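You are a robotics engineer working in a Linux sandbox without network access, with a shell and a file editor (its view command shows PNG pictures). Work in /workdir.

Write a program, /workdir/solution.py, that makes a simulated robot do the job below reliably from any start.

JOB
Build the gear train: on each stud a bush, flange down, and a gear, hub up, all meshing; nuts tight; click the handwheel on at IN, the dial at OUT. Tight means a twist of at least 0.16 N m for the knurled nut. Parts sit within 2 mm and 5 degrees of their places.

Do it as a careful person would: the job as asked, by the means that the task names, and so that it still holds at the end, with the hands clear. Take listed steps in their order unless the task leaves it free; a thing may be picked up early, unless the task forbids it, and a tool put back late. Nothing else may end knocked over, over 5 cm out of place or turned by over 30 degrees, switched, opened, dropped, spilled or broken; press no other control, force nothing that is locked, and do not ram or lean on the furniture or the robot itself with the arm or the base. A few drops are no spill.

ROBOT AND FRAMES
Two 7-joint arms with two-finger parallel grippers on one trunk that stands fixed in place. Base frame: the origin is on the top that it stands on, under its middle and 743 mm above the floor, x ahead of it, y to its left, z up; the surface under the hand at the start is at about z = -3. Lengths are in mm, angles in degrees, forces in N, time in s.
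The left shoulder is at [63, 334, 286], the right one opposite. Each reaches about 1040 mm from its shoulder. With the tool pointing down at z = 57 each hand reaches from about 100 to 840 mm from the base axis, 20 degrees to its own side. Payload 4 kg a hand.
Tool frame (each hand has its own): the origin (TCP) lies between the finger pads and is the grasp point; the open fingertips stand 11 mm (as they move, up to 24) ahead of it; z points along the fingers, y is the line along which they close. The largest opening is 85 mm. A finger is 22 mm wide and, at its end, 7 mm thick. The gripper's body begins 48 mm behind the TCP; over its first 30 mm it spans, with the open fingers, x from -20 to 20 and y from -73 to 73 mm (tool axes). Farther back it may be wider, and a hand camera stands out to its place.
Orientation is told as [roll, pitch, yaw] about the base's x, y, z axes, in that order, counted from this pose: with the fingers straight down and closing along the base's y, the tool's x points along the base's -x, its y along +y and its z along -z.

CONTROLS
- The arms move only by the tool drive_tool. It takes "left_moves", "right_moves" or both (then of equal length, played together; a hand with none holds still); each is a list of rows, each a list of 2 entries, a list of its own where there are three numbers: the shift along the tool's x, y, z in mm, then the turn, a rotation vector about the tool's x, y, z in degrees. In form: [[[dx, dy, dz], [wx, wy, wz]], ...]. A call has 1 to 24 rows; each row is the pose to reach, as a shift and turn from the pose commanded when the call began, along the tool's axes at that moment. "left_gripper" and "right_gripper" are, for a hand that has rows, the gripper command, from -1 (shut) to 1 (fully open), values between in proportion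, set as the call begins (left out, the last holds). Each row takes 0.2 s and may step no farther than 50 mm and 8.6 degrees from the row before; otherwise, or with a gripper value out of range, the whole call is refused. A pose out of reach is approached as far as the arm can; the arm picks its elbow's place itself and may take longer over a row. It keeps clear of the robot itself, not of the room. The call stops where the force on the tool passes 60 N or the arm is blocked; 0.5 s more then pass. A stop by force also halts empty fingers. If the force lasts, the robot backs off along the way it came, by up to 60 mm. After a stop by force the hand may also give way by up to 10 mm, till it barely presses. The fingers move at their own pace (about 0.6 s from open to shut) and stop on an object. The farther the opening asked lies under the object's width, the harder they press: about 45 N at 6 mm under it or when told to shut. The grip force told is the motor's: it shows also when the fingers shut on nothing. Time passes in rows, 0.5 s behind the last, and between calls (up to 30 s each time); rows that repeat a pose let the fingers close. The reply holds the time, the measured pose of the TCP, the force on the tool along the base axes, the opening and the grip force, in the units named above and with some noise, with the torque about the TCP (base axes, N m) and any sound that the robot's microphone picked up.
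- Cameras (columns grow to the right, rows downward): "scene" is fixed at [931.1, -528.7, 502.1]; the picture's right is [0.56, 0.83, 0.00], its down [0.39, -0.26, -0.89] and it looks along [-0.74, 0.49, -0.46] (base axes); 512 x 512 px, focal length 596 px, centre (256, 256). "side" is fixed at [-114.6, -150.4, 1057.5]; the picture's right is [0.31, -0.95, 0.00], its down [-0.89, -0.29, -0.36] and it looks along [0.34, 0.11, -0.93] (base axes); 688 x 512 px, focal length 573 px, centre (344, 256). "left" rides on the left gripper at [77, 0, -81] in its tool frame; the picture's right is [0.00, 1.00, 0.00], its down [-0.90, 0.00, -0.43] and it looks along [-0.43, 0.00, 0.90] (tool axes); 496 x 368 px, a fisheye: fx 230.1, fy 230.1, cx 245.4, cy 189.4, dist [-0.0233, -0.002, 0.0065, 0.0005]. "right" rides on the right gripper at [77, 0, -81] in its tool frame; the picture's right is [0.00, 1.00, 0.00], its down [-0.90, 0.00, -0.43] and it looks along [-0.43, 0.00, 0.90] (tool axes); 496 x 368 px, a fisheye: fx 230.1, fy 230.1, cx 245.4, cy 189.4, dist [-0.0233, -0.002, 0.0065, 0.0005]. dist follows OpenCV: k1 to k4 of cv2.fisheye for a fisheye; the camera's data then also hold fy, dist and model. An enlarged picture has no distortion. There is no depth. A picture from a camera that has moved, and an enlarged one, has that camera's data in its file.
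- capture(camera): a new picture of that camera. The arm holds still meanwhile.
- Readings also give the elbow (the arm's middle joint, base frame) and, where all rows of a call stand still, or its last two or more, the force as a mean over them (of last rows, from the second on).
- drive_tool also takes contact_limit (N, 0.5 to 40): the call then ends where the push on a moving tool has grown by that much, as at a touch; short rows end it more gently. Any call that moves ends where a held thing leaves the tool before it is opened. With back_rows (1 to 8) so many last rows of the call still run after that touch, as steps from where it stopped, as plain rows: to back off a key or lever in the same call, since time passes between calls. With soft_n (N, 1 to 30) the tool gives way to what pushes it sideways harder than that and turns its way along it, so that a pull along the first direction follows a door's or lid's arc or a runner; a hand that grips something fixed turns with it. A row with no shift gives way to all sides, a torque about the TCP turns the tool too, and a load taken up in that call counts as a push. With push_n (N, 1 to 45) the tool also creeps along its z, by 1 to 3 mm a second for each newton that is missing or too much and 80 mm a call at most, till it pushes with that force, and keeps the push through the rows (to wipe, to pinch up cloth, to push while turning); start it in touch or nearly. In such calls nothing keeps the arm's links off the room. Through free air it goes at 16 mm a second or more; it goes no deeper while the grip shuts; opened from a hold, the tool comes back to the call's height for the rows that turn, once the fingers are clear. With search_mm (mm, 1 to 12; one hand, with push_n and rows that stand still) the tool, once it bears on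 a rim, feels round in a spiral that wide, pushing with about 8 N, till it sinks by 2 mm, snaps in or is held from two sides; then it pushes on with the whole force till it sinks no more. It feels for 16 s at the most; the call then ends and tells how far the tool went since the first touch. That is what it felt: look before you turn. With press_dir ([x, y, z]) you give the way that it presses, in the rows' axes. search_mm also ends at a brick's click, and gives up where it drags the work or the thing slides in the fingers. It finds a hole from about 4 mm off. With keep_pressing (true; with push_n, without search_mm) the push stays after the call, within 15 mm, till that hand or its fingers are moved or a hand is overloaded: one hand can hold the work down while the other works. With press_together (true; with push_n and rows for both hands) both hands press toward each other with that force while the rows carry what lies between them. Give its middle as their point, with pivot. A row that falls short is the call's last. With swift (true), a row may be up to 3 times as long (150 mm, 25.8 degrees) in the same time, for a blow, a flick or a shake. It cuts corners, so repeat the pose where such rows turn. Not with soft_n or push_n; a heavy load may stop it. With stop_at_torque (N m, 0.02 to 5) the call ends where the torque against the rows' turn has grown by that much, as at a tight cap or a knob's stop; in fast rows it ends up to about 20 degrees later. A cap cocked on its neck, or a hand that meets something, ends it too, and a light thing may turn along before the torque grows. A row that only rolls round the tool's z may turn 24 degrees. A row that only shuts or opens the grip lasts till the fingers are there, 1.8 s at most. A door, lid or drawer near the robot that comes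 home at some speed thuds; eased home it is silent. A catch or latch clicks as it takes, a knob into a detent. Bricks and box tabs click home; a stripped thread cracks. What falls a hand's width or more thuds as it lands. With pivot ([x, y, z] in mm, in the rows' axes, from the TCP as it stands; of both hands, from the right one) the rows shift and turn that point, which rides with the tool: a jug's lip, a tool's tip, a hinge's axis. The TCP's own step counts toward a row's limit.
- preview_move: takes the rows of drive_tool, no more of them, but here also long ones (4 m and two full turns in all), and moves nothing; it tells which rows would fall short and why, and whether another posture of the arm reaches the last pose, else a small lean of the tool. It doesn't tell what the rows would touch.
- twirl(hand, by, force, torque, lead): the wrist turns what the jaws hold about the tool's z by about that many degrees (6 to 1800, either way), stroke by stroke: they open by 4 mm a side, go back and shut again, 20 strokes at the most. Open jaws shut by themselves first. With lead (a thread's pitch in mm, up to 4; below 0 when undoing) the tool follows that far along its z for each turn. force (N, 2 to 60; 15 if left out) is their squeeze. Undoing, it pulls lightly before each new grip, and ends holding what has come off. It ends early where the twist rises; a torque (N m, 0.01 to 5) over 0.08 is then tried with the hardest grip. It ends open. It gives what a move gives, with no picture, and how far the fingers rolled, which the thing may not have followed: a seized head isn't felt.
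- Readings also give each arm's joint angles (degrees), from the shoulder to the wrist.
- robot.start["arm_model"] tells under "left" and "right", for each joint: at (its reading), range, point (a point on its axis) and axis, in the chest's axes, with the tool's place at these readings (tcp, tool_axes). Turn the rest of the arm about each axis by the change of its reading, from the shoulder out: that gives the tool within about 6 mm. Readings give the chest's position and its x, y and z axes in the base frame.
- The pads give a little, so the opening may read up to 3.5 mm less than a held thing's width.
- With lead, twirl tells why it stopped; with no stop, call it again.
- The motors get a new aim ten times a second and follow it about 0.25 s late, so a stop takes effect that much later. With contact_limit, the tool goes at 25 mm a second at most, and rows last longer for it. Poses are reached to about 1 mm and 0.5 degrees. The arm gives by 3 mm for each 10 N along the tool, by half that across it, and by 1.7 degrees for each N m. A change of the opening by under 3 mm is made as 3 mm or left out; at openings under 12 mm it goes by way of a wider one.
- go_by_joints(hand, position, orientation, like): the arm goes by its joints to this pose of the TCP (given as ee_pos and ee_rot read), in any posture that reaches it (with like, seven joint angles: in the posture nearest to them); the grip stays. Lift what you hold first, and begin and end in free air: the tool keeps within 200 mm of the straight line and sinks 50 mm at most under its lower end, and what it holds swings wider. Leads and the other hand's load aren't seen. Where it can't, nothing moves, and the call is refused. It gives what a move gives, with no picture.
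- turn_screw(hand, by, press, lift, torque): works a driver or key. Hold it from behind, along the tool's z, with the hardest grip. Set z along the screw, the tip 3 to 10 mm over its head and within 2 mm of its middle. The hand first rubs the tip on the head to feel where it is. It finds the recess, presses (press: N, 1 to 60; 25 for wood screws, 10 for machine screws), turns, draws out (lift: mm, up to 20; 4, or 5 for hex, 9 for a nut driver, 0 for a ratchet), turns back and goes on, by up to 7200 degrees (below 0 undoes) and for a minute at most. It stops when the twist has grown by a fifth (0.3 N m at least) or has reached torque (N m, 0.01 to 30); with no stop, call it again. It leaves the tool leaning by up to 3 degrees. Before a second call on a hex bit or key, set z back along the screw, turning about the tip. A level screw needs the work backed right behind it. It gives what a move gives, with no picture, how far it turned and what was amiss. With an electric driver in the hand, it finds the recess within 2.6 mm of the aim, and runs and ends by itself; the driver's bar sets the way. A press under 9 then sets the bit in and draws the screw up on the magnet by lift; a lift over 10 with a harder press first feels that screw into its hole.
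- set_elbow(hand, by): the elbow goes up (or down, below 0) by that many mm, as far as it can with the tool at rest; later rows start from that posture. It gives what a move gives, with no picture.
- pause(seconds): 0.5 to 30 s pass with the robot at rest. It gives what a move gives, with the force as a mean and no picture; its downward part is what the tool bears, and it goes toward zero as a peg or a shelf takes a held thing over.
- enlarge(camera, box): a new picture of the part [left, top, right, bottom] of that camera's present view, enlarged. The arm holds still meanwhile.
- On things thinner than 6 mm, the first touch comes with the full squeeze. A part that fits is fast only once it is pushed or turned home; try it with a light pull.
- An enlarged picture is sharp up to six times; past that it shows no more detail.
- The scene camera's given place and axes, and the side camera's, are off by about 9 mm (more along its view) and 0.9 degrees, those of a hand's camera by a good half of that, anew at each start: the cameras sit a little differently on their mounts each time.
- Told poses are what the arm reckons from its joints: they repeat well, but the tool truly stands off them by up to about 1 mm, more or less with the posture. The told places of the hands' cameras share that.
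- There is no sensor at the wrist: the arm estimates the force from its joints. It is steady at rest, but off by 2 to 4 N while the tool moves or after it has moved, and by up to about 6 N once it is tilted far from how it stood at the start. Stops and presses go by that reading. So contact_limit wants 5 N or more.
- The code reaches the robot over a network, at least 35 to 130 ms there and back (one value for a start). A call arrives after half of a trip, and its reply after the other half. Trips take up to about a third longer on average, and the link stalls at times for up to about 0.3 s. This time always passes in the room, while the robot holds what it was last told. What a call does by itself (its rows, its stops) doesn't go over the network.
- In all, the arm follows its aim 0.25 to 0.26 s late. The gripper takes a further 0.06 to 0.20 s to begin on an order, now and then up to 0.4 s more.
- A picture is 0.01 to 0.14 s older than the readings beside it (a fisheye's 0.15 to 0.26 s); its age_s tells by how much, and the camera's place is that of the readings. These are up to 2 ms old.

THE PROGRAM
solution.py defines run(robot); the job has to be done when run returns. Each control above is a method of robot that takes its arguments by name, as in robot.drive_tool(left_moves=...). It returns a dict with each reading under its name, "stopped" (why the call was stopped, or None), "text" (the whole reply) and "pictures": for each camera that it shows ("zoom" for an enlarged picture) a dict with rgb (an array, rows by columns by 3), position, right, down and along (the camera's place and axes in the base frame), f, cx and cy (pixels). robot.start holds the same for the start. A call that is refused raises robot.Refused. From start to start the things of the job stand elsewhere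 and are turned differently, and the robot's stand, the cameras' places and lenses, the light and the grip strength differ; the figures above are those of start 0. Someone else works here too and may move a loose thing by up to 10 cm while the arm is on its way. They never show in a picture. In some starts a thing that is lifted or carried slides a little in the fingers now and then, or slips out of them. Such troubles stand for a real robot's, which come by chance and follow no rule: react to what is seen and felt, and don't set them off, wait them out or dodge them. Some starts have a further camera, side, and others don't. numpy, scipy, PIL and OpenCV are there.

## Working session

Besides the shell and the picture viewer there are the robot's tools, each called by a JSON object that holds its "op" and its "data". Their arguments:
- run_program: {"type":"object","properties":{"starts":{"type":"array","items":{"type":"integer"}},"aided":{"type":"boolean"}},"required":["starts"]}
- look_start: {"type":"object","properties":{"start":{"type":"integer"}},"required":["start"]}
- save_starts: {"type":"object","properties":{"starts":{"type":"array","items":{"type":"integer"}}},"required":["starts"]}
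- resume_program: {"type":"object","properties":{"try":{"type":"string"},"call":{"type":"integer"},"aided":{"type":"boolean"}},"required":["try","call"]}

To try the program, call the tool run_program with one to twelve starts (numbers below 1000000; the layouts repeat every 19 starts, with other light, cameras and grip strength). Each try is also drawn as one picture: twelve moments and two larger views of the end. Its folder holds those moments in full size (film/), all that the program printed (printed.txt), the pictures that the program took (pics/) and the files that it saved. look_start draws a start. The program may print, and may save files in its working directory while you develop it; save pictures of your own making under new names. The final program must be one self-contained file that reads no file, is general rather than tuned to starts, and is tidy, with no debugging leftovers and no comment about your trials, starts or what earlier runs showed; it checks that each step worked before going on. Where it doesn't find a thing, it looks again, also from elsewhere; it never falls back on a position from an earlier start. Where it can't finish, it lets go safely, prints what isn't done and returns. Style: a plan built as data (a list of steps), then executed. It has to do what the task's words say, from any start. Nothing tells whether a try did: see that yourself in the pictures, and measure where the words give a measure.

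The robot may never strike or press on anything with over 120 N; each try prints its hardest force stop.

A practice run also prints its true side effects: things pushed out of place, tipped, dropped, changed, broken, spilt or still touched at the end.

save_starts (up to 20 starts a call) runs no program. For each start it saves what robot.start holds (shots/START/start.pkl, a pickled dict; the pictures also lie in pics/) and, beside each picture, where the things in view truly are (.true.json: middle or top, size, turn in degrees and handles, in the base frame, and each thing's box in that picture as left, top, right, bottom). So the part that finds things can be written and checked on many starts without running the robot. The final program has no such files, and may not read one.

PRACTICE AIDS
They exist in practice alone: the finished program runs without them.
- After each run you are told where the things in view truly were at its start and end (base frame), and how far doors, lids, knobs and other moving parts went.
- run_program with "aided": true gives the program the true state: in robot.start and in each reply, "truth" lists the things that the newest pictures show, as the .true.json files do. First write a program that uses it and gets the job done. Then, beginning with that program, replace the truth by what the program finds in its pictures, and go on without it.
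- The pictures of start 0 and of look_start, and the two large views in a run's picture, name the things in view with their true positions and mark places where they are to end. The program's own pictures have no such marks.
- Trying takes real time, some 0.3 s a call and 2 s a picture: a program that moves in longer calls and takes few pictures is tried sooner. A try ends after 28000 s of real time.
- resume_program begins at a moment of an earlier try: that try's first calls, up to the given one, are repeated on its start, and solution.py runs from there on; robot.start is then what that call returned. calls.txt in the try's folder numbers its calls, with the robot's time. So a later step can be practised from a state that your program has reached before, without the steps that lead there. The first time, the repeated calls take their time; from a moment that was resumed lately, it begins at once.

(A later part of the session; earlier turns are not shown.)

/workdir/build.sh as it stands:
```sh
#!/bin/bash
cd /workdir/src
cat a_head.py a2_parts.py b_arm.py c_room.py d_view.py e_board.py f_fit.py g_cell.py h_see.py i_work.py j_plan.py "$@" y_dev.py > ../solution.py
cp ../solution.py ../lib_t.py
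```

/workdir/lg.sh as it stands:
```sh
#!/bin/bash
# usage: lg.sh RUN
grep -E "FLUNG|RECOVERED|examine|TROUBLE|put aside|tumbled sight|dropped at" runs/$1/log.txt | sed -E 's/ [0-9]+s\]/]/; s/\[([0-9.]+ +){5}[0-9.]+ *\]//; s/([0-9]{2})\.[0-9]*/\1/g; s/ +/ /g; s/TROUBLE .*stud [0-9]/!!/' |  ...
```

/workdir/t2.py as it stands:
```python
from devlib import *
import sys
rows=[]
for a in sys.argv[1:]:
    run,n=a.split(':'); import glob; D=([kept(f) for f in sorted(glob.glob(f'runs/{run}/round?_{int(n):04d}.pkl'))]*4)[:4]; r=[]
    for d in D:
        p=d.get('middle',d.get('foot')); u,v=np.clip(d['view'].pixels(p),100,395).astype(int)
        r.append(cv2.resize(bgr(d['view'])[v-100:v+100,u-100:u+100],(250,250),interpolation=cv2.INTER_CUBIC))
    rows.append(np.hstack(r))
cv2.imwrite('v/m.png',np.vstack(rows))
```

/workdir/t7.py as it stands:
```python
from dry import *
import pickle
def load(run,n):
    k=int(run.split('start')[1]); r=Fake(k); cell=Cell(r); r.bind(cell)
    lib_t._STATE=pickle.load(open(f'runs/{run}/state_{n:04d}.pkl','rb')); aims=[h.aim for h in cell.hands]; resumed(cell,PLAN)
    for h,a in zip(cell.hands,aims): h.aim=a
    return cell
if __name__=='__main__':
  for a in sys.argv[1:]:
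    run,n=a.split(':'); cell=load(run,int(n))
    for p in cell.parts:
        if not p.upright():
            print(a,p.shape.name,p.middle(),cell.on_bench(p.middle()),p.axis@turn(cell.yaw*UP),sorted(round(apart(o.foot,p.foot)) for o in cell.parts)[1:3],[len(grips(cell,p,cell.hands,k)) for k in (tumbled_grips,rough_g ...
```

{"op": "run_program", "data": {"starts": [12,13,14,15,16,17,18,19,20,21,22,23], "aided": true}}

```text
start 12: the program ran to its end; ended at 3498 s after 1494 calls; force stops 0; side effects: none; picture: runs/022_start12/film.png
truly, at the start (base frame, mm): gear bush middle [44.0, 194.0, 3.0], turned -7.0 degrees; smallest train gear middle [430.0, -460.0, 1.0], turned 78.0 degrees; gear bush middle [120.0, 165.0, 3.0], turned -120.0 degrees; large train gear middle [452.0, -347.0, 1.0], turned 128.0 degrees; gear bush middle [227.0, 150.0, 3.0], turned -165.0 degrees; small train gear middle [103.0, 93.0, 1.0], turned -147.0 degrees; gear bush middle [555.0, -287.0, 3.0], turned -178.0 degrees; largest train gear middle [256.0, 270.0, 1.0], turned 116.0 degrees; gear bush middle [595.0, -85.0, 3.0], turned -147.0 degrees; medium train gear middle [415.0, -36.0, 1.0], turned 123.0 degrees; knurled nut middle [248.0, 67.0, -2.0], turned -66.0 degrees; knurled nut middle [92.0, -71.0, -2.0], turned 80.0 degrees; knurled nut middle [496.0, -256.0, -2.0], turned 103.0 degrees; handwheel middle [12.0, -167.0, 12.0], turned -33.0 degrees; dial middle [514.0, -98.0, 0.0], turned -140.0 degrees
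truly, at the end (base frame, mm): gear bush middle [348.0, -198.0, 27.0], turned -65.0 degrees; smallest train gear middle [227.0, -66.0, 28.0], turned 157.0 degrees; gear bush middle [329.0, -145.0, 27.0], turned 166.0 degrees; large train gear middle [269.0, -82.0, 28.0], turned 141.0 degrees; gear bush middle [228.0, -65.0, 27.0], turned -35.0 degrees; small train gear middle [279.0, -130.0, 28.0], turned -160.0 degrees; gear bush middle [278.0, -130.0, 27.0], turned -118.0 degrees; largest train gear middle [329.0, -145.0, 28.0], turned 34.0 degrees; gear bush middle [269.0, -82.0, 27.0], turned -113.0 degrees; medium train gear middle [348.0, -198.0, 28.0], turned 42.0 degrees; knurled nut middle [268.0, -82.0, 47.0], turned 136.0 degrees; knurled nut middle [279.0, -130.0, 47.0], turned 38.0 degrees; knurled nut middle [329.0, -146.0, 47.0], turned -109.0 degrees; handwheel middle [227.0, -66.0, 54.0], turned -2.0 degrees; dial middle [348.0, -198.0, 43.0], turned 107.0 degrees
The gear train is built.

start 13: the program ran to its end; ended at 2122 s after 1044 calls; force stops 0; side effects: none; picture: runs/022_start13/film.png
truly, at the start (base frame, mm): gear bush middle [458.0, 228.0, 7.0], turned -97.0 degrees; smallest train gear middle [200.0, 63.0, 5.0], turned 79.0 degrees; gear bush middle [254.0, 324.0, 7.0], turned 165.0 degrees; large train gear middle [461.0, -100.0, 5.0], turned -155.0 degrees; gear bush middle [396.0, 531.0, 7.0], turned -73.0 degrees; small train gear middle [240.0, 171.0, 5.0], turned -65.0 degrees; gear bush middle [580.0, -164.0, 7.0], turned -78.0 degrees; largest train gear middle [372.0, 399.0, 5.0], turned 173.0 degrees; gear bush middle [287.0, -153.0, 7.0], turned -9.0 degrees; medium train gear middle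 [134.0, -135.0, 5.0], turned 134.0 degrees; knurled nut middle [335.0, 469.0, 3.0], turned -19.0 degrees; knurled nut middle [566.0, 155.0, 3.0], turned -132.0 degrees; knurled nut middle [275.0, -49.0, 3.0], turned -108.0 degrees; handwheel middle [587.0, 404.0, 16.0], turned 162.0 degrees; dial middle [516.0, 52.0, 5.0], turned 87.0 degrees; calculator middle [667.0, -366.0, 5.0], turned -98.0 degrees
truly, at the end (base frame, mm): gear bush middle [342.0, 233.0, 31.0], turned 33.0 degrees; smallest train gear middle [343.0, 233.0, 32.0], turned 56.0 degrees; gear bush middle [363.0, 194.0, 31.0], turned 147.0 degrees; large train gear middle [363.0, 195.0, 32.0], turned -124.0 degrees; gear bush middle [348.0, 54.0, 31.0], turned -148.0 degrees; small train gear middle [340.0, 152.0, 32.0], turned -153.0 degrees; gear bush middle [368.0, 107.0, 31.0], turned -30.0 degrees; largest train gear middle [368.0, 106.0, 32.0], turned -149.0 degrees; gear bush middle [340.0, 151.0, 31.0], turned 39.0 degrees; medium train gear middle [348.0, 54.0, 32.0], turned 115.0 degrees; knurled nut middle [368.0, 107.0, 51.0], turned -94.0 degrees; knurled nut middle [340.0, 151.0, 51.0], turned 132.0 degrees; knurled nut middle [363.0, 194.0, 51.0], turned -95.0 degrees; handwheel middle [343.0, 233.0, 59.0], turned 150.0 degrees; dial middle [348.0, 54.0, 47.0], turned 87.0 degrees
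The gear train is built.

start 14: the program ran to its end; ended at 5498 s after 2440 calls; force stops 0; side effects: cg nut on the floor; picture: runs/022_start14/film.png
truly, at the start (base frame, mm): gear bush middle [83.0, 192.0, 8.0], turned -73.0 degrees; smallest train gear middle [308.0, -234.0, 6.0], turned -137.0 degrees; gear bush middle [523.0, 291.0, 8.0], turned -124.0 degrees; large train gear middle [152.0, -64.0, 6.0], turned 41.0 degrees; gear bush middle [304.0, 461.0, 8.0], turned 39.0 degrees; small train gear middle [516.0, 193.0, 6.0], turned -79.0 degrees; gear bush middle [545.0, -137.0, 8.0], turned 89.0 degrees; largest train gear middle [383.0, 425.0, 6.0], turned -4.0 degrees; gear bush middle [382.0, -116.0, 8.0], turned -76.0 degrees; medium train gear middle [557.0, -44.0, 6.0], turned -98.0 degrees; knurled nut middle [486.0, -123.0, 4.0], turned 119.0 degrees; knurled nut middle [437.0, -74.0, 4.0], turned 79.0 degrees; knurled nut middle [368.0, -54.0, 4.0], turned 17.0 degrees; handwheel middle [185.0, 369.0, 17.0], turned -17.0 degrees; dial middle [268.0, -151.0, 6.0], turned 29.0 degrees; calculator middle [629.0, -377.0, 6.0], turned -97.0 degrees
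truly, at the end (base frame, mm): gear bush middle [293.0, 216.0, 32.0], turned -28.0 degrees; smallest train gear middle [293.0, 217.0, 33.0], turned -110.0 degrees; gear bush middle [292.0, 134.0, 32.0], turned -114.0 degrees; large train gear middle [314.0, 177.0, 33.0], turned 21.0 degrees; gear bush middle [321.0, 90.0, 32.0], turned -163.0 degrees; small train gear middle [292.0, 134.0, 33.0], turned -121.0 degrees; gear bush middle [302.0, 37.0, 32.0], turned 113.0 degrees; largest train gear middle [321.0, 90.0, 33.0], turned -157.0 degrees; gear bush middle [314.0, 177.0, 32.0], turned -85.0 degrees; medium train gear middle [302.0, 37.0, 33.0], turned 113.0 degrees; knurled nut middle [292.0, 134.0, 52.0], turned -162.0 degrees; knurled nut middle [-17.0, 689.0, -733.0], turned 65.0 degrees; knurled nut middle [314.0, 177.0, 52.0], turned 82.0 degrees; handwheel middle [185.0, 369.0, 17.0], turned -17.0 degrees; dial middle [268.0, -151.0, 6.0], turned 29.0 degrees
Not done: fling before nut tight on stud 4; nut tight on stu

start 15: the program ran to its end; ended at 5700 s after 2777 calls; force stops 0; side effects: gears calculator was pushed out of place; picture: runs/022_start15/film.png
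truly, at the start (base frame, mm): gear bush middle [498.0, 223.0, 6.0], turned 64.0 degrees; smallest train gear middle [188.0, -55.0, 5.0], turned -35.0 degrees; gear bush middle [603.0, 207.0, 6.0], turned -67.0 degrees; large train gear middle [198.0, -168.0, 5.0], turned 81.0 degrees; gear bush middle [461.0, 285.0, 6.0], turned -31.0 degrees; small train gear middle [564.0, 431.0, 5.0], turned 0.0 degrees; gear bush middle [234.0, 73.0, 6.0], turned 144.0 degrees; largest train gear middle [321.0, 494.0, 5.0], turned 130.0 degrees; gear bush middle [261.0, -252.0, 6.0], turned 19.0 degrees; medium train gear middle [453.0, -95.0, 5.0], turned 50.0 degrees; knurled nut middle [464.0, -27.0, 2.0], turned 140.0 degrees; knurled nut middle [243.0, 123.0, 2.0], turned -157.0 degrees; knurled nut middle [195.0, 160.0, 2.0], turned 57.0 degrees; handwheel middle [140.0, 257.0, 16.0], turned 140.0 degrees; dial middle [161.0, -249.0, 4.0], turned 77.0 degrees
truly, at the end (base frame, mm): gear bush middle [366.0, 146.0, 30.0], turned 8.0 degrees; smallest train gear middle [350.0, 187.0, 32.0], turned 24.0 degrees; gear bush middle [361.0, 58.0, 30.0], turned -88.0 degrees; large train gear middle [366.0, 145.0, 32.0], turned 128.0 degrees; gear bush middle [338.0, 105.0, 30.0], turned -63.0 degrees; small train gear middle [339.0, 105.0, 32.0], turned -93.0 degrees; gear bush middle [350.0, 187.0, 30.0], turned 158.0 degrees; largest train gear middle [361.0, 58.0, 32.0], turned 62.0 degrees; gear bush middle [336.0, 7.0, 30.0], turned 48.0 degrees; medium train gear middle [336.0, 8.0, 32.0], turned 15.0 degrees; knurled nut middle [338.0, 105.0, 51.0], turned 1.0 degrees; knurled nut middle [48.0, 33.0, 5.0], turned -124.0 degrees; knurled nut middle [366.0, 145.0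, 51.0], turned 12.0 degrees; handwheel middle [140.0, 257.0, 16.0], turned 140.0 degrees; dial middle [161.0, -249.0, 4.0], turned 77.0 degrees; calculator middle [663.0, -462.0, 4.0], turned -94.0 degrees
Not done: nut tight on stud 4; fling before handwheel clicke

start 16: the program ran to its end; ended at 4158 s after 1887 calls; force stops 0; side effects: none; picture: runs/022_start16/film.png
truly, at the start (base frame, mm): gear bush middle [465.0, 362.0, 5.0], turned -46.0 degrees; smallest train gear middle [162.0, 170.0, 4.0], turned -141.0 degrees; gear bush middle [126.0, 228.0, 5.0], turned 178.0 degrees; large train gear middle [556.0, 98.0, 4.0], turned -7.0 degrees; gear bush middle [456.0, 309.0, 5.0], turned 130.0 degrees; small train gear middle [368.0, 435.0, 4.0], turned -14.0 degrees; gear bush middle [309.0, -109.0, 5.0], turned 63.0 degrees; largest train gear middle [157.0, 451.0, 4.0], turned 9.0 degrees; gear bush middle [231.0, -57.0, 5.0], turned 147.0 degrees; medium train gear middle [234.0, -202.0, 4.0], turned -103.0 degrees; knurled nut middle [332.0, -15.0, 1.0], turned -14.0 degrees; knurled nut middle [169.0, 264.0, 1.0], turned -154.0 degrees; knurled nut middle [500.0, 274.0, 1.0], turned 176.0 degrees; handwheel middle [550.0, 421.0, 15.0], turned -100.0 degrees; dial middle [220.0, 101.0, 3.0], turned 13.0 degrees
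truly, at the end (base frame, mm): gear bush middle [365.0, 238.0, 29.0], turned -80.0 degrees; smallest train gear middle [348.0, 279.0, 31.0], turned 158.0 degrees; gear bush middle [338.0, 196.0, 29.0], turned -17.0 degrees; large train gear middle [365.0, 237.0, 31.0], turned -103.0 degrees; gear bush middle [348.0, 279.0, 29.0], turned 134.0 degrees; small train gear middle [339.0, 196.0, 31.0], turned -53.0 degrees; gear bush middle [339.0, 99.0, 29.0], turned 85.0 degrees; largest train gear middle [364.0, 151.0, 31.0], turned 19.0 degrees; gear bush middle [363.0, 150.0, 29.0], turned 139.0 degrees; medium train gear middle [339.0, 98.0, 31.0], turned -65.0 degrees; knurled nut middle [458.0, 19.0, 5.0], turned 27.0 degrees; knurled nut middle [365.0, 237.0, 50.0], turned 111.0 degrees; knurled nut middle [420.0, -144.0, 1.0], turned -134.0 degrees; handwheel middle [550.0, 421.0, 15.0], turned -100.0 degrees; dial middle [220.0, 101.0, 3.0], turned 13.0 degrees; calculator middle [625.0, -344.0, 3.0], turned -102.0 degrees
Not done: nut tight on stud 3; fling before nut tight on stu

start 17: the program ran to its end; ended at 2868 s after 1365 calls; force stops 0; side effects: none; picture: runs/022_start17/film.png
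truly, at the start (base frame, mm): gear bush middle [513.0, 101.0, 10.0], turned -91.0 degrees; smallest train gear middle [383.0, -194.0, 8.0], turned -130.0 degrees; gear bush middle [598.0, 222.0, 10.0], turned 140.0 degrees; large train gear middle [231.0, -206.0, 8.0], turned 45.0 degrees; gear bush middle [440.0, 472.0, 10.0], turned -137.0 degrees; small train gear middle [602.0, 89.0, 8.0], turned 59.0 degrees; gear bush middle [276.0, -132.0, 10.0], turned 109.0 degrees; largest train gear middle [481.0, 345.0, 8.0], turned -50.0 degrees; gear bush middle [93.0, 192.0, 10.0], turned -85.0 degrees; medium train gear middle [169.0, 229.0, 8.0], turned -2.0 degrees; knurled nut middle [471.0, 142.0, 6.0], turned -14.0 degrees; knurled nut middle [562.0, 300.0, 6.0], turned -47.0 degrees; knurled nut middle [313.0, -43.0, 6.0], turned 117.0 degrees; handwheel middle [715.0, 302.0, 19.0], turned 67.0 degrees; dial middle [520.0, -38.0, 8.0], turned 16.0 degrees; calculator middle [238.0, -422.0, 8.0], turned -142.0 degrees
truly, at the end (base frame, mm): gear bush middle [421.0, 235.0, 34.0], turned -69.0 degrees; smallest train gear middle [422.0, 234.0, 35.0], turned -62.0 degrees; gear bush middle [409.0, 192.0, 34.0], turned 121.0 degrees; large train gear middle [409.0, 192.0, 35.0], turned 129.0 degrees; gear bush middle [301.0, 101.0, 34.0], turned 149.0 degrees; small train gear middle [363.0, 177.0, 35.0], turned 176.0 degrees; gear bush middle [351.0, 126.0, 34.0], turned 125.0 degrees; largest train gear middle [352.0, 126.0, 35.0], turned -45.0 degrees; gear bush middle [362.0, 177.0, 34.0], turned 148.0 degrees; medium train gear middle [301.0, 101.0, 35.0], turned 7.0 degrees; knurled nut middle [408.0, 192.0, 54.0], turned 59.0 degrees; knurled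 nut middle [351.0, 126.0, 54.0], turned -108.0 degrees; knurled nut middle [362.0, 177.0, 54.0], turned 102.0 degrees; handwheel middle [422.0, 234.0, 61.0], turned 37.0 degrees; dial middle [301.0, 101.0, 50.0], turned 166.0 degrees
The gear train is built.

start 18: the program ran to its end; ended at 6242 s after 2813 calls; force stops 0; side effects: none; picture: runs/022_start18/film.png
truly, at the start (base frame, mm): gear bush middle [405.0, 393.0, 3.0], turned -90.0 degrees; smallest train gear middle [284.0, -221.0, 1.0], turned 170.0 degrees; gear bush middle [348.0, 252.0, 3.0], turned -35.0 degrees; large train gear middle [86.0, -212.0, 1.0], turned 7.0 degrees; gear bush middle [108.0, -96.0, 3.0], turned -74.0 degrees; small train gear middle [25.0, 131.0, 1.0], turned 120.0 degrees; gear bush middle [22.0, -187.0, 3.0], turned -134.0 degrees; largest train gear middle [232.0, 321.0, 1.0], turned 173.0 degrees; gear bush middle [321.0, -29.0, 3.0], turned 102.0 degrees; medium train gear middle [446.0, -32.0, 1.0], turned -146.0 degrees; knurled nut middle [395.0, 339.0, -1.0], turned -14.0 degrees; knurled nut middle [406.0, 162.0, -1.0], turned -50.0 degrees; knurled nut middle [364.0, -236.0, -1.0], turned 156.0 degrees; handwheel middle [329.0, 366.0, 12.0], turned -12.0 degrees; dial middle [518.0, -128.0, 1.0], turned 29.0 degrees; calculator middle [510.0, -502.0, 1.0], turned -101.0 degrees
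truly, at the end (base frame, mm): gear bush middle [214.0, -66.0, 27.0], turned 149.0 degrees; smallest train gear middle [218.0, 114.0, 28.0], turned -169.0 degrees; gear bush middle [211.0, 32.0, 27.0], turned -39.0 degrees; large train gear middle [236.0, 73.0, 28.0], turned 25.0 degrees; gear bush middle [236.0, 73.0, 27.0], turned 17.0 degrees; small train gear middle [211.0, 32.0, 28.0], turned 111.0 degrees; gear bush middle [236.0, -14.0, 27.0], turned -100.0 degrees; largest train gear middle [236.0, -14.0, 28.0], turned -151.0 degrees; gear bush middle [218.0, 114.0, 27.0], turned 115.0 degrees; medium train gear middle [214.0, -66.0, 28.0], turned 155.0 degrees; knurled nut middle [518.0, -421.0, 2.0], turned -43.0 degrees; knurled nut middle [236.0, 73.0, 47.0], turned -145.0 degrees; knurled nut middle [211.0, 32.0, 47.0], turned 87.0 degrees; handwheel middle [329.0, 366.0, 12.0], turned -12.0 degrees; dial middle [518.0, -128.0, 1.0], turned 29.0 degrees; calculator middle [558.0, -502.0, 1.0], turned -103.0 degrees
Not done: nut tight on stud 4; fling before handwheel clicke

start 19: the program ran to its end; ended at 2770 s after 1307 calls; force stops 0; side effects: none; picture: runs/022_start19/film.png
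truly, at the start (base frame, mm): gear bush middle [152.0, 267.0, 6.0], turned 147.0 degrees; smallest train gear middle [453.0, 83.0, 4.0], turned 63.0 degrees; gear bush middle [223.0, 150.0, 6.0], turned 73.0 degrees; large train gear middle [211.0, -224.0, 4.0], turned -168.0 degrees; gear bush middle [390.0, -198.0, 6.0], turned -125.0 degrees; small train gear middle [301.0, 241.0, 4.0], turned -14.0 degrees; gear bush middle [490.0, -99.0, 6.0], turned -126.0 degrees; largest train gear middle [119.0, 156.0, 4.0], turned -126.0 degrees; gear bush middle [567.0, -91.0, 6.0], turned 100.0 degrees; medium train gear middle [466.0, -364.0, 4.0], turned -121.0 degrees; knurled nut middle [55.0, -73.0, 1.0], turned -68.0 degrees; knurled nut middle [464.0, -213.0, 1.0], turned 24.0 degrees; knurled nut middle [513.0, -287.0, 1.0], turned 156.0 degrees; handwheel middle [-101.0, 2.0, 15.0], turned 149.0 degrees; dial middle [421.0, 3.0, 3.0], turned 88.0 degrees
truly, at the end (base frame, mm): gear bush middle [289.0, -45.0, 29.0], turned 123.0 degrees; smallest train gear middle [175.0, 18.0, 31.0], turned 86.0 degrees; gear bush middle [175.0, 17.0, 30.0], turned 52.0 degrees; large train gear middle [219.0, 7.0, 31.0], turned -155.0 degrees; gear bush middle [219.0, 8.0, 30.0], turned -79.0 degrees; small train gear middle [237.0, -37.0, 31.0], turned -98.0 degrees; gear bush middle [237.0, -37.0, 30.0], turned -98.0 degrees; largest train gear middle [289.0, -44.0, 31.0], turned -139.0 degrees; gear bush middle [317.0, -94.0, 30.0], turned 113.0 degrees; medium train gear middle [317.0, -94.0, 31.0], turned 53.0 degrees; knurled nut middle [219.0, 7.0, 50.0], turned -40.0 degrees; knurled nut middle [237.0, -38.0, 50.0], turned 14.0 degrees; knurled nut middle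 [289.0, -45.0, 50.0], turned -125.0 degrees; handwheel middle [175.0, 18.0, 57.0], turned -63.0 degrees; dial middle [317.0, -94.0, 45.0], turned -64.0 degrees; pen pot middle [22.0, 550.0, 42.0], turned -38.0 degrees
The gear train is built.

start 20: the program ran to its end; ended at 2912 s after 1376 calls; force stops 0; side effects: none; picture: runs/022_start20/film.png
truly, at the start (base frame, mm): gear bush middle [419.0, 220.0, 12.0], turned -63.0 degrees; smallest train gear middle [-113.0, 31.0, 10.0], turned -30.0 degrees; gear bush middle [430.0, 138.0, 12.0], turned -89.0 degrees; large train gear middle [39.0, -116.0, 10.0], turned 166.0 degrees; gear bush middle [639.0, -101.0, 12.0], turned -122.0 degrees; small train gear middle [521.0, -22.0, 10.0], turned -178.0 degrees; gear bush middle [60.0, 154.0, 12.0], turned 146.0 degrees; largest train gear middle [354.0, -166.0, 10.0], turned -47.0 degrees; gear bush middle [-108.0, -91.0, 12.0], turned -166.0 degrees; medium train gear middle [226.0, -168.0, 10.0], turned 13.0 degrees; knurled nut middle [348.0, 184.0, 8.0], turned -137.0 degrees; knurled nut middle [199.0, -101.0, 8.0], turned -145.0 degrees; knurled nut middle [118.0, -104.0, 8.0], turned -48.0 degrees; handwheel middle [461.0, -242.0, 21.0], turned 66.0 degrees; dial middle [87.0, -203.0, 10.0], turned -29.0 degrees
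truly, at the end (base frame, mm): gear bush middle [326.0, -4.0, 36.0], turned -43.0 degrees; smallest train gear middle [366.0, 17.0, 37.0], turned 71.0 degrees; gear bush middle [365.0, 17.0, 36.0], turned -75.0 degrees; large train gear middle [326.0, -4.0, 37.0], turned 137.0 degrees; gear bush middle [239.0, -12.0, 36.0], turned -58.0 degrees; small train gear middle [283.0, 17.0, 37.0], turned 59.0 degrees; gear bush middle [283.0, 17.0, 36.0], turned 119.0 degrees; largest train gear middle [239.0, -13.0, 37.0], turned 4.0 degrees; gear bush middle [186.0, 5.0, 36.0], turned 111.0 degrees; medium train gear middle [185.0, 6.0, 37.0], turned 16.0 degrees; knurled nut middle [283.0, 17.0, 56.0], turned -150.0 degrees; knurled nut middle [326.0, -4.0, 56.0], turned -82.0 degrees; knurled nut middle [239.0, -12.0, 56.0], turned 170.0 degrees; handwheel middle [366.0, 17.0, 64.0], turned 105.0 degrees; dial middle [185.0, 6.0, 52.0], turned -14.0 degrees
The gear train is built.

start 21: the program ran to its end; ended at 3260 s after 1471 calls; force stops 0; side effects: none; picture: runs/022_start21/film.png
truly, at the start (base frame, mm): gear bush middle [70.0, 132.0, 9.0], turned -19.0 degrees; smallest train gear middle [738.0, -100.0, 7.0], turned 153.0 degrees; gear bush middle [308.0, 185.0, 9.0], turned -85.0 degrees; large train gear middle [717.0, 12.0, 7.0], turned 103.0 degrees; gear bush middle [345.0, -45.0, 9.0], turned 13.0 degrees; small train gear middle [280.0, -149.0, 7.0], turned -167.0 degrees; gear bush middle [518.0, -78.0, 9.0], turned -161.0 degrees; largest train gear middle [198.0, 73.0, 7.0], turned -105.0 degrees; gear bush middle [695.0, 84.0, 9.0], turned -3.0 degrees; medium train gear middle [808.0, 117.0, 7.0], turned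 150.0 degrees; knurled nut middle [561.0, 315.0, 5.0], turned -6.0 degrees; knurled nut middle [466.0, 189.0, 5.0], turned 34.0 degrees; knurled nut middle [367.0, 239.0, 5.0], turned -67.0 degrees; handwheel middle [172.0, 194.0, 18.0], turned 75.0 degrees; dial middle [638.0, 271.0, 7.0], turned 86.0 degrees
truly, at the end (base frame, mm): gear bush middle [583.0, 63.0, 33.0], turned -91.0 degrees; smallest train gear middle [405.0, 48.0, 34.0], turned 117.0 degrees; gear bush middle [529.0, 80.0, 33.0], turned -86.0 degrees; large train gear middle [443.0, 70.0, 34.0], turned 116.0 degrees; gear bush middle [443.0, 70.0, 33.0], turned 27.0 degrees; small train gear middle [487.0, 49.0, 34.0], turned -71.0 degrees; gear bush middle [404.0, 47.0, 33.0], turned -122.0 degrees; largest train gear middle [530.0, 80.0, 34.0], turned -117.0 degrees; gear bush middle [487.0, 49.0, 33.0], turned -42.0 degrees; medium train gear middle [584.0, 63.0, 34.0], turned -56.0 degrees; knurled nut middle [530.0, 79.0, 53.0], turned 41.0 degrees; knurled nut middle [443.0, 70.0, 53.0], turned -90.0 degrees; knurled nut middle [487.0, 49.0, 53.0], turned -79.0 degrees; handwheel middle [405.0, 48.0, 60.0], turned 53.0 degrees; dial middle [584.0, 63.0, 49.0], turned 155.0 degrees; pen pot middle [-73.0, 330.0, 46.0], turned 5.0 degrees
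The gear train is built.

start 22: the program ran to its end; ended at 3165 s after 1469 calls; force stops 0; side effects: none; picture: runs/022_start22/film.png
truly, at the start (base frame, mm): gear bush middle [293.0, 83.0, 9.0], turned 66.0 degrees; smallest train gear middle [131.0, -393.0, 7.0], turned 123.0 degrees; gear bush middle [153.0, 400.0, 9.0], turned -34.0 degrees; large train gear middle [423.0, -300.0, 7.0], turned 73.0 degrees; gear bush middle [271.0, 302.0, 9.0], turned -34.0 degrees; small train gear middle [-40.0, 98.0, 7.0], turned 115.0 degrees; gear bush middle [370.0, -154.0, 9.0], turned 123.0 degrees; largest train gear middle [179.0, 280.0, 7.0], turned 160.0 degrees; gear bush middle [36.0, 95.0, 9.0], turned 36.0 degrees; medium train gear middle [75.0, -152.0, 7.0], turned 112.0 degrees; knurled nut middle [308.0, 23.0, 4.0], turned 48.0 degrees; knurled nut middle [310.0, 216.0, 4.0], turned -148.0 degrees; knurled nut middle [194.0, -250.0, 4.0], turned 42.0 degrees; handwheel middle [408.0, 172.0, 18.0], turned -108.0 degrees; dial middle [483.0, -107.0, 6.0], turned -155.0 degrees; calculator middle [501.0, -469.0, 6.0], turned -97.0 degrees
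truly, at the end (base frame, mm): gear bush middle [162.0, 123.0, 33.0], turned -114.0 degrees; smallest train gear middle [162.0, 123.0, 34.0], turned 109.0 degrees; gear bush middle [172.0, -57.0, 33.0], turned -37.0 degrees; large train gear middle [183.0, 84.0, 34.0], turned 106.0 degrees; gear bush middle [190.0, -4.0, 32.0], turned -44.0 degrees; small train gear middle [161.0, 41.0, 34.0], turned 152.0 degrees; gear bush middle [161.0, 40.0, 32.0], turned 161.0 degrees; largest train gear middle [190.0, -3.0, 34.0], turned 169.0 degrees; gear bush middle [183.0, 84.0, 32.0], turned 22.0 degrees; medium train gear middle [172.0, -58.0, 34.0], turned 173.0 degrees; knurled nut middle [183.0, 84.0, 53.0], turned 152.0 degrees; knurled nut middle [161.0, 40.0, 53.0], turned -163.0 degrees; knurled nut middle [190.0, -3.0, 53.0], turned 73.0 degrees; handwheel middle [162.0, 123.0, 60.0], turned -145.0 degrees; dial middle [172.0, -58.0, 48.0], turned 175.0 degrees
The gear train is built.

start 23: the program crashed; ended at 7310 s after 3193 calls; force stops 0; side effects: none; picture: runs/022_start23/film.png
truly, at the start (base frame, mm): gear bush middle [125.0, 248.0, 3.0], turned 34.0 degrees; smallest train gear middle [303.0, -451.0, 1.0], turned -125.0 degrees; gear bush middle [91.0, 190.0, 3.0], turned 131.0 degrees; large train gear middle [238.0, -325.0, 1.0], turned 169.0 degrees; gear bush middle [98.0, 36.0, 3.0], turned 4.0 degrees; small train gear middle [207.0, 156.0, 1.0], turned -122.0 degrees; gear bush middle [431.0, -398.0, 3.0], turned -89.0 degrees; largest train gear middle [441.0, 40.0, 1.0], turned 178.0 degrees; gear bush middle [64.0, -198.0, 3.0], turned -161.0 degrees; medium train gear middle [411.0, -179.0, 1.0],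 turned -119.0 degrees; knurled nut middle [392.0, -89.0, -2.0], turned 51.0 degrees; knurled nut middle [331.0, -323.0, -2.0], turned -104.0 degrees; knurled nut middle [91.0, -80.0, -2.0], turned -73.0 degrees; handwheel middle [353.0, 192.0, 12.0], turned -150.0 degrees; dial middle [461.0, -311.0, 0.0], turned -171.0 degrees; calculator middle [537.0, -589.0, 0.0], turned -99.0 degrees
truly, at the end (base frame, mm): gear bush middle [222.0, -64.0, 27.0], turned 95.0 degrees; smallest train gear middle [226.0, 18.0, 28.0], turned -45.0 degrees; gear bush middle [246.0, -22.0, 27.0], turned 111.0 degrees; large train gear middle [246.0, -22.0, 28.0], turned -146.0 degrees; gear bush middle [228.0, -162.0, 27.0], turned 30.0 degrees; small train gear middle [222.0, -64.0, 28.0], turned -74.0 degrees; gear bush middle [248.0, -110.0, 27.0], turned 1.0 degrees; largest train gear middle [249.0, -109.0, 28.0], turned -133.0 degrees; gear bush middle [226.0, 18.0, 27.0], turned -172.0 degrees; medium train gear middle [228.0, -162.0, 28.0], turned 61.0 degrees; knurled nut middle [245.0, -22.0, 51.0], turned -147.0 degrees; knurled nut middle [331.0, -323.0, -2.0], turned -104.0 degrees; knurled nut middle [209.0, -94.0, 26.0], turned 69.0 degrees; handwheel middle [353.0, 192.0, 12.0], turned -150.0 degrees; dial middle [461.0, -311.0, 0.0], turned -171.0 degrees; pen pot middle [546.0, 471.0, 39.0], turned -89.0 degrees
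cap
```

```bash
cd /workdir; for k in 15 16; do echo == $k; ./lg.sh 022_start$k 125 | grep -v "fling no clear" | awk '/FLUNG nut/{p=1} p' | grep -vE "examine .* nut 0\.[012][0-9]? .*\[\]" | head -64; done
```

```text
== 15
[797] FLUNG nut 60 -30 [ -5.16 -34 75 ] [312 104 69]
[817] examine [504 -2.09 26] nut 0.79 [503 -3.39 1.95] [ 0. -0.03 1. ] [('urled nut', [503, -3.0, 2.0], 0)]
[1265] examine [117 313 26] nut 0.35 [122 343 13] [-0.79 -0.07 0.61] []
[1359] examine [31 58 26] nut 0.27 [52 36 5.45] [ 0.56 0.62 -0.55] [('urled nut', [48, 33, 5.0], 90)]
[1484] examine [121 321 26] nut 0.32 [115 302 7.95] [-0.75 0.01 0.67] []
[1605] examine [420 14 26] nut 0.38 [424 -10 6.25] [ 0.8 -0.04 -0.6 ] []
[1615] tumbled sight [-7.5 1. 0. ] 0.42
[1619] !! the nut is not between the fingers
[1683] examine [344 62 26] nut 0.31 [289 12 32] [-0.74 0.06 0.66] []
[1750] examine [68 32 26] nut 0.34 [48 34 5.15] [ 0.75 -0.66 0.01] [('urled nut', [48, 33, 5.0], 90)]
[1915] examine [ 126 -280 26] nut 0.3 [ 79 -267 5.25] [ 0.01 -0.92 0.39] []
[1934] examine [ 79 -267 26] nut 0.3 [ 54 -287 12] [-0.11 -0.97 0.2 ] []
[2035] examine [ 100 -270 26] nut 0.31 [ 82 -268 4.65] [ 0.01 0.91 -0.41] []
[2076] examine [ 620 -390 26] nut 0.34 [ 562 -387 3.15] [-0.21 -0.85 0.48] []
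[2589] examine [ 648 -479 26] nut 0.39 [ 657 -477 5.05] [-0.64 0.17 -0.75] []
[2594] tumbled sight [1. 3.5 0. ] 0.47
[2614] !! the fingers met something on their way to the nut
[2619] tumbled sight [ 8. -4. 0.] 0.48
[2637] !! the fingers met something on their way to the nut
[2642] tumbled sight [5. 1. 0.] 0.48
[2661] !! the fingers met something on their way to the nut
[2666] tumbled sight [ 7.5 -5. 0. ] 0.49
[2681] !! the fingers met something on their way to the nut
[2686] tumbled sight [ 4. -3.5 0. ] 0.62
[2704] !! the fingers met something on their way to the nut
[2709] tumbled sight [7. 3.5 0. ] 0.48
[2725] !! the fingers met something on their way to the nut
[2730] tumbled sight [ 2.5 -7. 0. ] 0.49
[2747] !! the fingers met something on their way to the nut
[2755] tumbled sight [ 9.5 -10 0. ] 0.36
[2763] !! the fingers met something on their way to the nut
[2768] tumbled sight [5. 9. 0.] 0.27
[2777] !! the fingers met something on their way to the nut
== 16
[1480] FLUNG nut 60 -45 [135 102 77] [443 51 66]
[1550] examine [457 19 21] nut 0.54 [457 18 4.01] [ 0.44 -0.9 0.04] [('urled nut', [458, 19, 5.0], 90)]
[1550] !! the nut leaves no room for the fingers
[1566] examine [457 19 21] nut 0.56 [458 18 3.41] [ 0.42 -0.91 -0.03] [('urled nut', [458, 19, 5.0], 90)]
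[1566] !! the nut leaves no room for the fingers
[1603] examine [459 20 21] nut 0.57 [458 19 3.91] [ 0.46 -0.89 0.03] [('urled nut', [458, 19, 5.0], 90)]
[1603] !! the nut leaves no room for the fingers
[1635] examine [461 20 21] nut 0.52 [457 19 5.21] [ 0.44 -0.9 0.04] [('urled nut', [458, 19, 5.0], 90)]
[1635] !! the nut leaves no room for the fingers
[1665] examine [359 30 21] nut 0.31 [419 56 15] [-0.93 0.01 0.36] []
[1738] examine [459 20 21] nut 0.6 [457 18 5.21] [ 0.4 -0.91 0.02] [('urled nut', [458, 19, 5.0], 90)]
[1738] !! the nut leaves no room for the fingers
[1761] examine [460 17 21] nut 0.56 [458 19 4.01] [ 0.44 -0.9 0.04] [('urled nut', [458, 19, 5.0], 90)]
[1761] !! the nut leaves no room for the fingers
[1792] examine [458 21 21] nut 0.56 [458 19 4.01] [ 0.45 -0.89 0.03] [('urled nut', [458, 19, 5.0], 90)]
[1792] !! the nut leaves no room for the fingers
[1815] examine [463 19 21] nut 0.58 [458 18 4.61] [ 0.47 -0.88 0.03] [('urled nut', [458, 19, 5.0], 90)]
[1815] !! the nut leaves no room for the fingers
[1858] examine [461 20 21] nut 0.4 [458 18 4.01] [ 0.46 -0.89 0.01] [('urled nut', [458, 19, 5.0], 90)]
[1858] !! the nut leaves no room for the fingers
[1887] examine [463 19 21] nut 0.54 [458 20 3.91] [ 0.49 -0.87 0.04] [('urled nut', [458, 19, 5.0], 90)]
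[1887] !! the nut leaves no room for the fingers
```

```bash
cd /workdir && for k in 23 18 14; do echo == $k; ./lg.sh 022_start$k 125 | grep -v "fling no clear" | awk '/FLUNG nut/{p=1} p' | grep -vE "examine .* nut 0\.[012][0-9]? .*\[\]" | head -34; done; ./build.sh; python t7.py 022_start16:1550; grep -n "clutter\|in the way" runs/022_start16/log.txt | head -3; python t2.py 022_start16:1550 022_start15:1750 022_start15:2589 022_start15:1605
```

```text
== 23
[1683] FLUNG nut 45 -30 [107 -46 75 ] [ 183 -180 66]
[1827] examine [ 230 -108 22] nut 0.39 [209 -95 26] [ 0.93 -0.35 0.04] [('urled nut', [209, -94, 26], 90)]
[1827] !! the nut leaves no room for the fingers
[1857] examine [ 230 -108 22] nut 0.36 [208 -95 26] [ 0.95 -0.3 0.08] [('urled nut', [209, -94, 26], 90)]
[1967] examine [230 -38 22] nut 0.36 [209 -94 26] [ 0.94 -0.33 0.01] [('urled nut', [209, -94, 26], 90)]
[1994] examine [209 -94 22] nut 0.39 [209 -94 25] [ 0.95 -0.32 0. ] [('urled nut', [209, -94, 26], 90)]
[1994] !! the nut leaves no room for the fingers
[2025] examine [ 230 -108 22] nut 0.35 [209 -95 26] [ 0.94 -0.34 0.09] [('urled nut', [209, -94, 26], 90)]
[2057] examine [ 127 -295 22] nut 0.3 [ 73 -271 19] [ 0.03 0.84 -0.54] []
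[2109] examine [ 69 -25 22] nut 0.33 [ 42 -47 1.41] [ 0.68 -0.65 -0.34] []
[2137] examine [230 -38 22] nut 0.44 [209 -95 25] [ 0.95 -0.32 0. ] [('urled nut', [209, -94, 26], 90)]
[2159] examine [209 -95 22] nut 0.36 [208 -95 27] [ 0.94 -0.33 0. ] [('urled nut', [209, -94, 26], 90)]
[2215] examine [ 90 -262 22] nut 0.3 [ 60 -275 19] [ 0.04 1. -0.08] []
[2291] examine [ 230 -178 22] nut 0.31 [ 178 -155 24] [-0.68 0.01 0.74] []
[2316] examine [ 178 -155 22] nut 0.38 [ 174 -160 24] [-0.75 -0.01 0.67] []
[2323] tumbled sight [8.5 7. 0. ] 0.48
[2327] !! the nut is not between the fingers
[2555] examine [ 172 -227 22] nut 0.3 [ 186 -227 1.21] [ 0.03 -0.93 0.37] []
[2583] examine [ 230 -108 22] nut 0.39 [209 -95 25] [ 0.94 -0.34 0.09] [('urled nut', [209, -94, 26], 90)]
[2583] !! the nut leaves no room for the fingers
[2612] examine [ 230 -108 22] nut 0.35 [208 -95 26] [ 0.95 -0.32 0.04] [('urled nut', [209, -94, 26], 90)]
[2675] examine [ 129 -310 22] nut 0.3 [ 100 -268 16] [ 0.03 0.94 -0.33] []
[2739] examine [230 -38 22] nut 0.36 [208 -94 27] [ 0.93 -0.36 -0.01] [('urled nut', [209, -94, 26], 90)]
[2762] examine [208 -94 22] nut 0.37 [209 -95 25] [ 0.94 -0.32 0.14] [('urled nut', [209, -94, 26], 90)]
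[2817] examine [ 93 -263 22] nut 0.3 [ 38 -275 6.51] [ 0.12 -0.8 0.58] []
[3094] examine [-71 22 22] nut 0.34 [-52 -24 50] [-0.46 -0.19 -0.87] []
[3154] examine [ 67 266 22] nut 0.33 [123 293 9.81] [ 0.98 -0.03 -0.17] []
[3169] examine [123 293 22] nut 0.31 [126 318 1.61] [ 0.96 0.04 -0.29] []
== 18
[731] FLUNG nut 45 -30 [ 30 114 68] [335 -10 59]
[755] examine [317 -35 23] nut 0.71 [317 -35 -1.77] [ 0. 0. -1.] []
[763] tumbled sight [ 0. -0.5 0. ] 0.86
[776] put aside 75 [440 -0.91 5.65] 4.44 [('urled nut', ([ 0.84, 0.8 , 28]), 75, -45)]
[802] examine [451 7.06 23] nut 0.61 [447 7.16 2.83] [0.7 0.71 0.01] [('urled nut', [447, 8.0, 2.0], 90)]
[807] tumbled sight [-1. 0. 0.] 0.67
[819] put aside 14 [439 0.04 -4.44] 2.1 [('urled nut', ([-9.76, 0.1 , 23]), 15, -132)]
[897] FLUNG nut 0 -45 [ -22 -102 57] [119 47 48]
[944] examine [88 35 23] nut 0.63 [92 33 2.23] [-1. -0.07 -0. ] [('urled nut', [92, 35, 2.0], 90)]
[958] tumbled sight [-1. 0.5 0. ] 0.61
[969] put aside 60 [440 0.52 -0.49] 0.16 [('urled nut', ([15 , -0.88, 28]), 60, 17)]
[1002] examine [445 -8.59 23] nut 0.82 [444 -10 -1.07] [0. 0. 1.] [('urled nut', [445, -9.0, -1.0], 0)]
[1077] FLUNG nut 0 -30 [100 42 75 ] [261 -78 66]
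[1103] examine [220 -11 23] nut 0.33 [168 -62 27] [-0.68 -0. 0.74] []
[1200] examine [ 35 -56 23] nut 0.3 [ 54 -33 1.13] [ 0.78 -0.46 -0.42] []
[1343] examine [ 126 -294 23] nut 0.32 [ 118 -324 1.93] [-0.62 -0.02 0.79] []
[1589] examine [223 127 23] nut 0.3 [171 116 29] [-0.67 -0.03 0.74] []
[2128] examine [103 269 23] nut 0.32 [ 83 281 11] [0.01 0.94 0.35] []
[2462] examine [ 70 397 23] nut 0.35 [ 46 398 10] [ 0.12 -0.68 0.73] []
[2566] examine [ 576 -521 23] nut 0.41 [ 566 -530 9.43] [-0.71 0.19 -0.67] []
[2571] tumbled sight [ 8. -9.5 0. ] 0.34
[2592] !! the fingers met something on their way to the nut
[2597] tumbled sight [ 8. -5.5 0. ] 0.37
[2617] !! the fingers met something on their way to the nut
[2622] tumbled sight [ 4.5 -1.5 0. ] 0.34
[2642] !! the fingers met something on their way to the nut
[2647] tumbled sight [9. 8. 0.] 0.33
[2667] !! the fingers met something on their way to the nut
[2672] tumbled sight [ 10 -10 0.] 0.34
[2690] !! the fingers met something on their way to the nut
[2695] tumbled sight [6.5 7.5 0. ] 0.44
[2712] !! the fingers met something on their way to the nut
[2719] tumbled sight [-9.5 10 0. ] 0.26
[2727] !! the fingers met something on their way to the nut
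== 14
[874] FLUNG nut 0 -45 [ 35 -39 75 ] [262 90 70]
[905] examine [184 88 27] nut 0.85 [184 85 3.21] [-0.02 0.02 1. ] [('urled nut', [184, 85, 4.0], 0)]
[979] FLUNG nut 0 -45 [ 2.53 -35 75 ] [264 123 70]
[1000] examine [301 93 27] nut 0.3 [254 46 35] [-0.75 -0.05 0.66] []
[1434] examine [374 218 27] nut 0.31 [380 151 15] [-0.79 -0.01 0.62] []
[1521] examine [ 48 392 27] nut 0.31 [ 41 389 12] [ 0.06 -0.86 0.51] []
[1985] examine [114 396 27] nut 0.3 [120 323 12] [-0.68 0. 0.73] []
[2006] examine [120 323 27] nut 0.3 [112 340 16] [ 0.96 0.06 -0.27] []
[2212] examine [383 35 27] nut 0.35 [382 33 11] [-0.79 -0.01 0.62] []
[2312] examine [372 248 27] nut 0.36 [343 291 7.91] [-0.03 0.84 -0.54] []
[2346] examine [ 66 396 27] nut 0.36 [ 26 383 10] [-0.02 -0.94 0.35] []
[2440] !! no nut is to be seen
423:[1383 2550s] TROUBLE nut tight on stud 2 something is in the way under the nut
```

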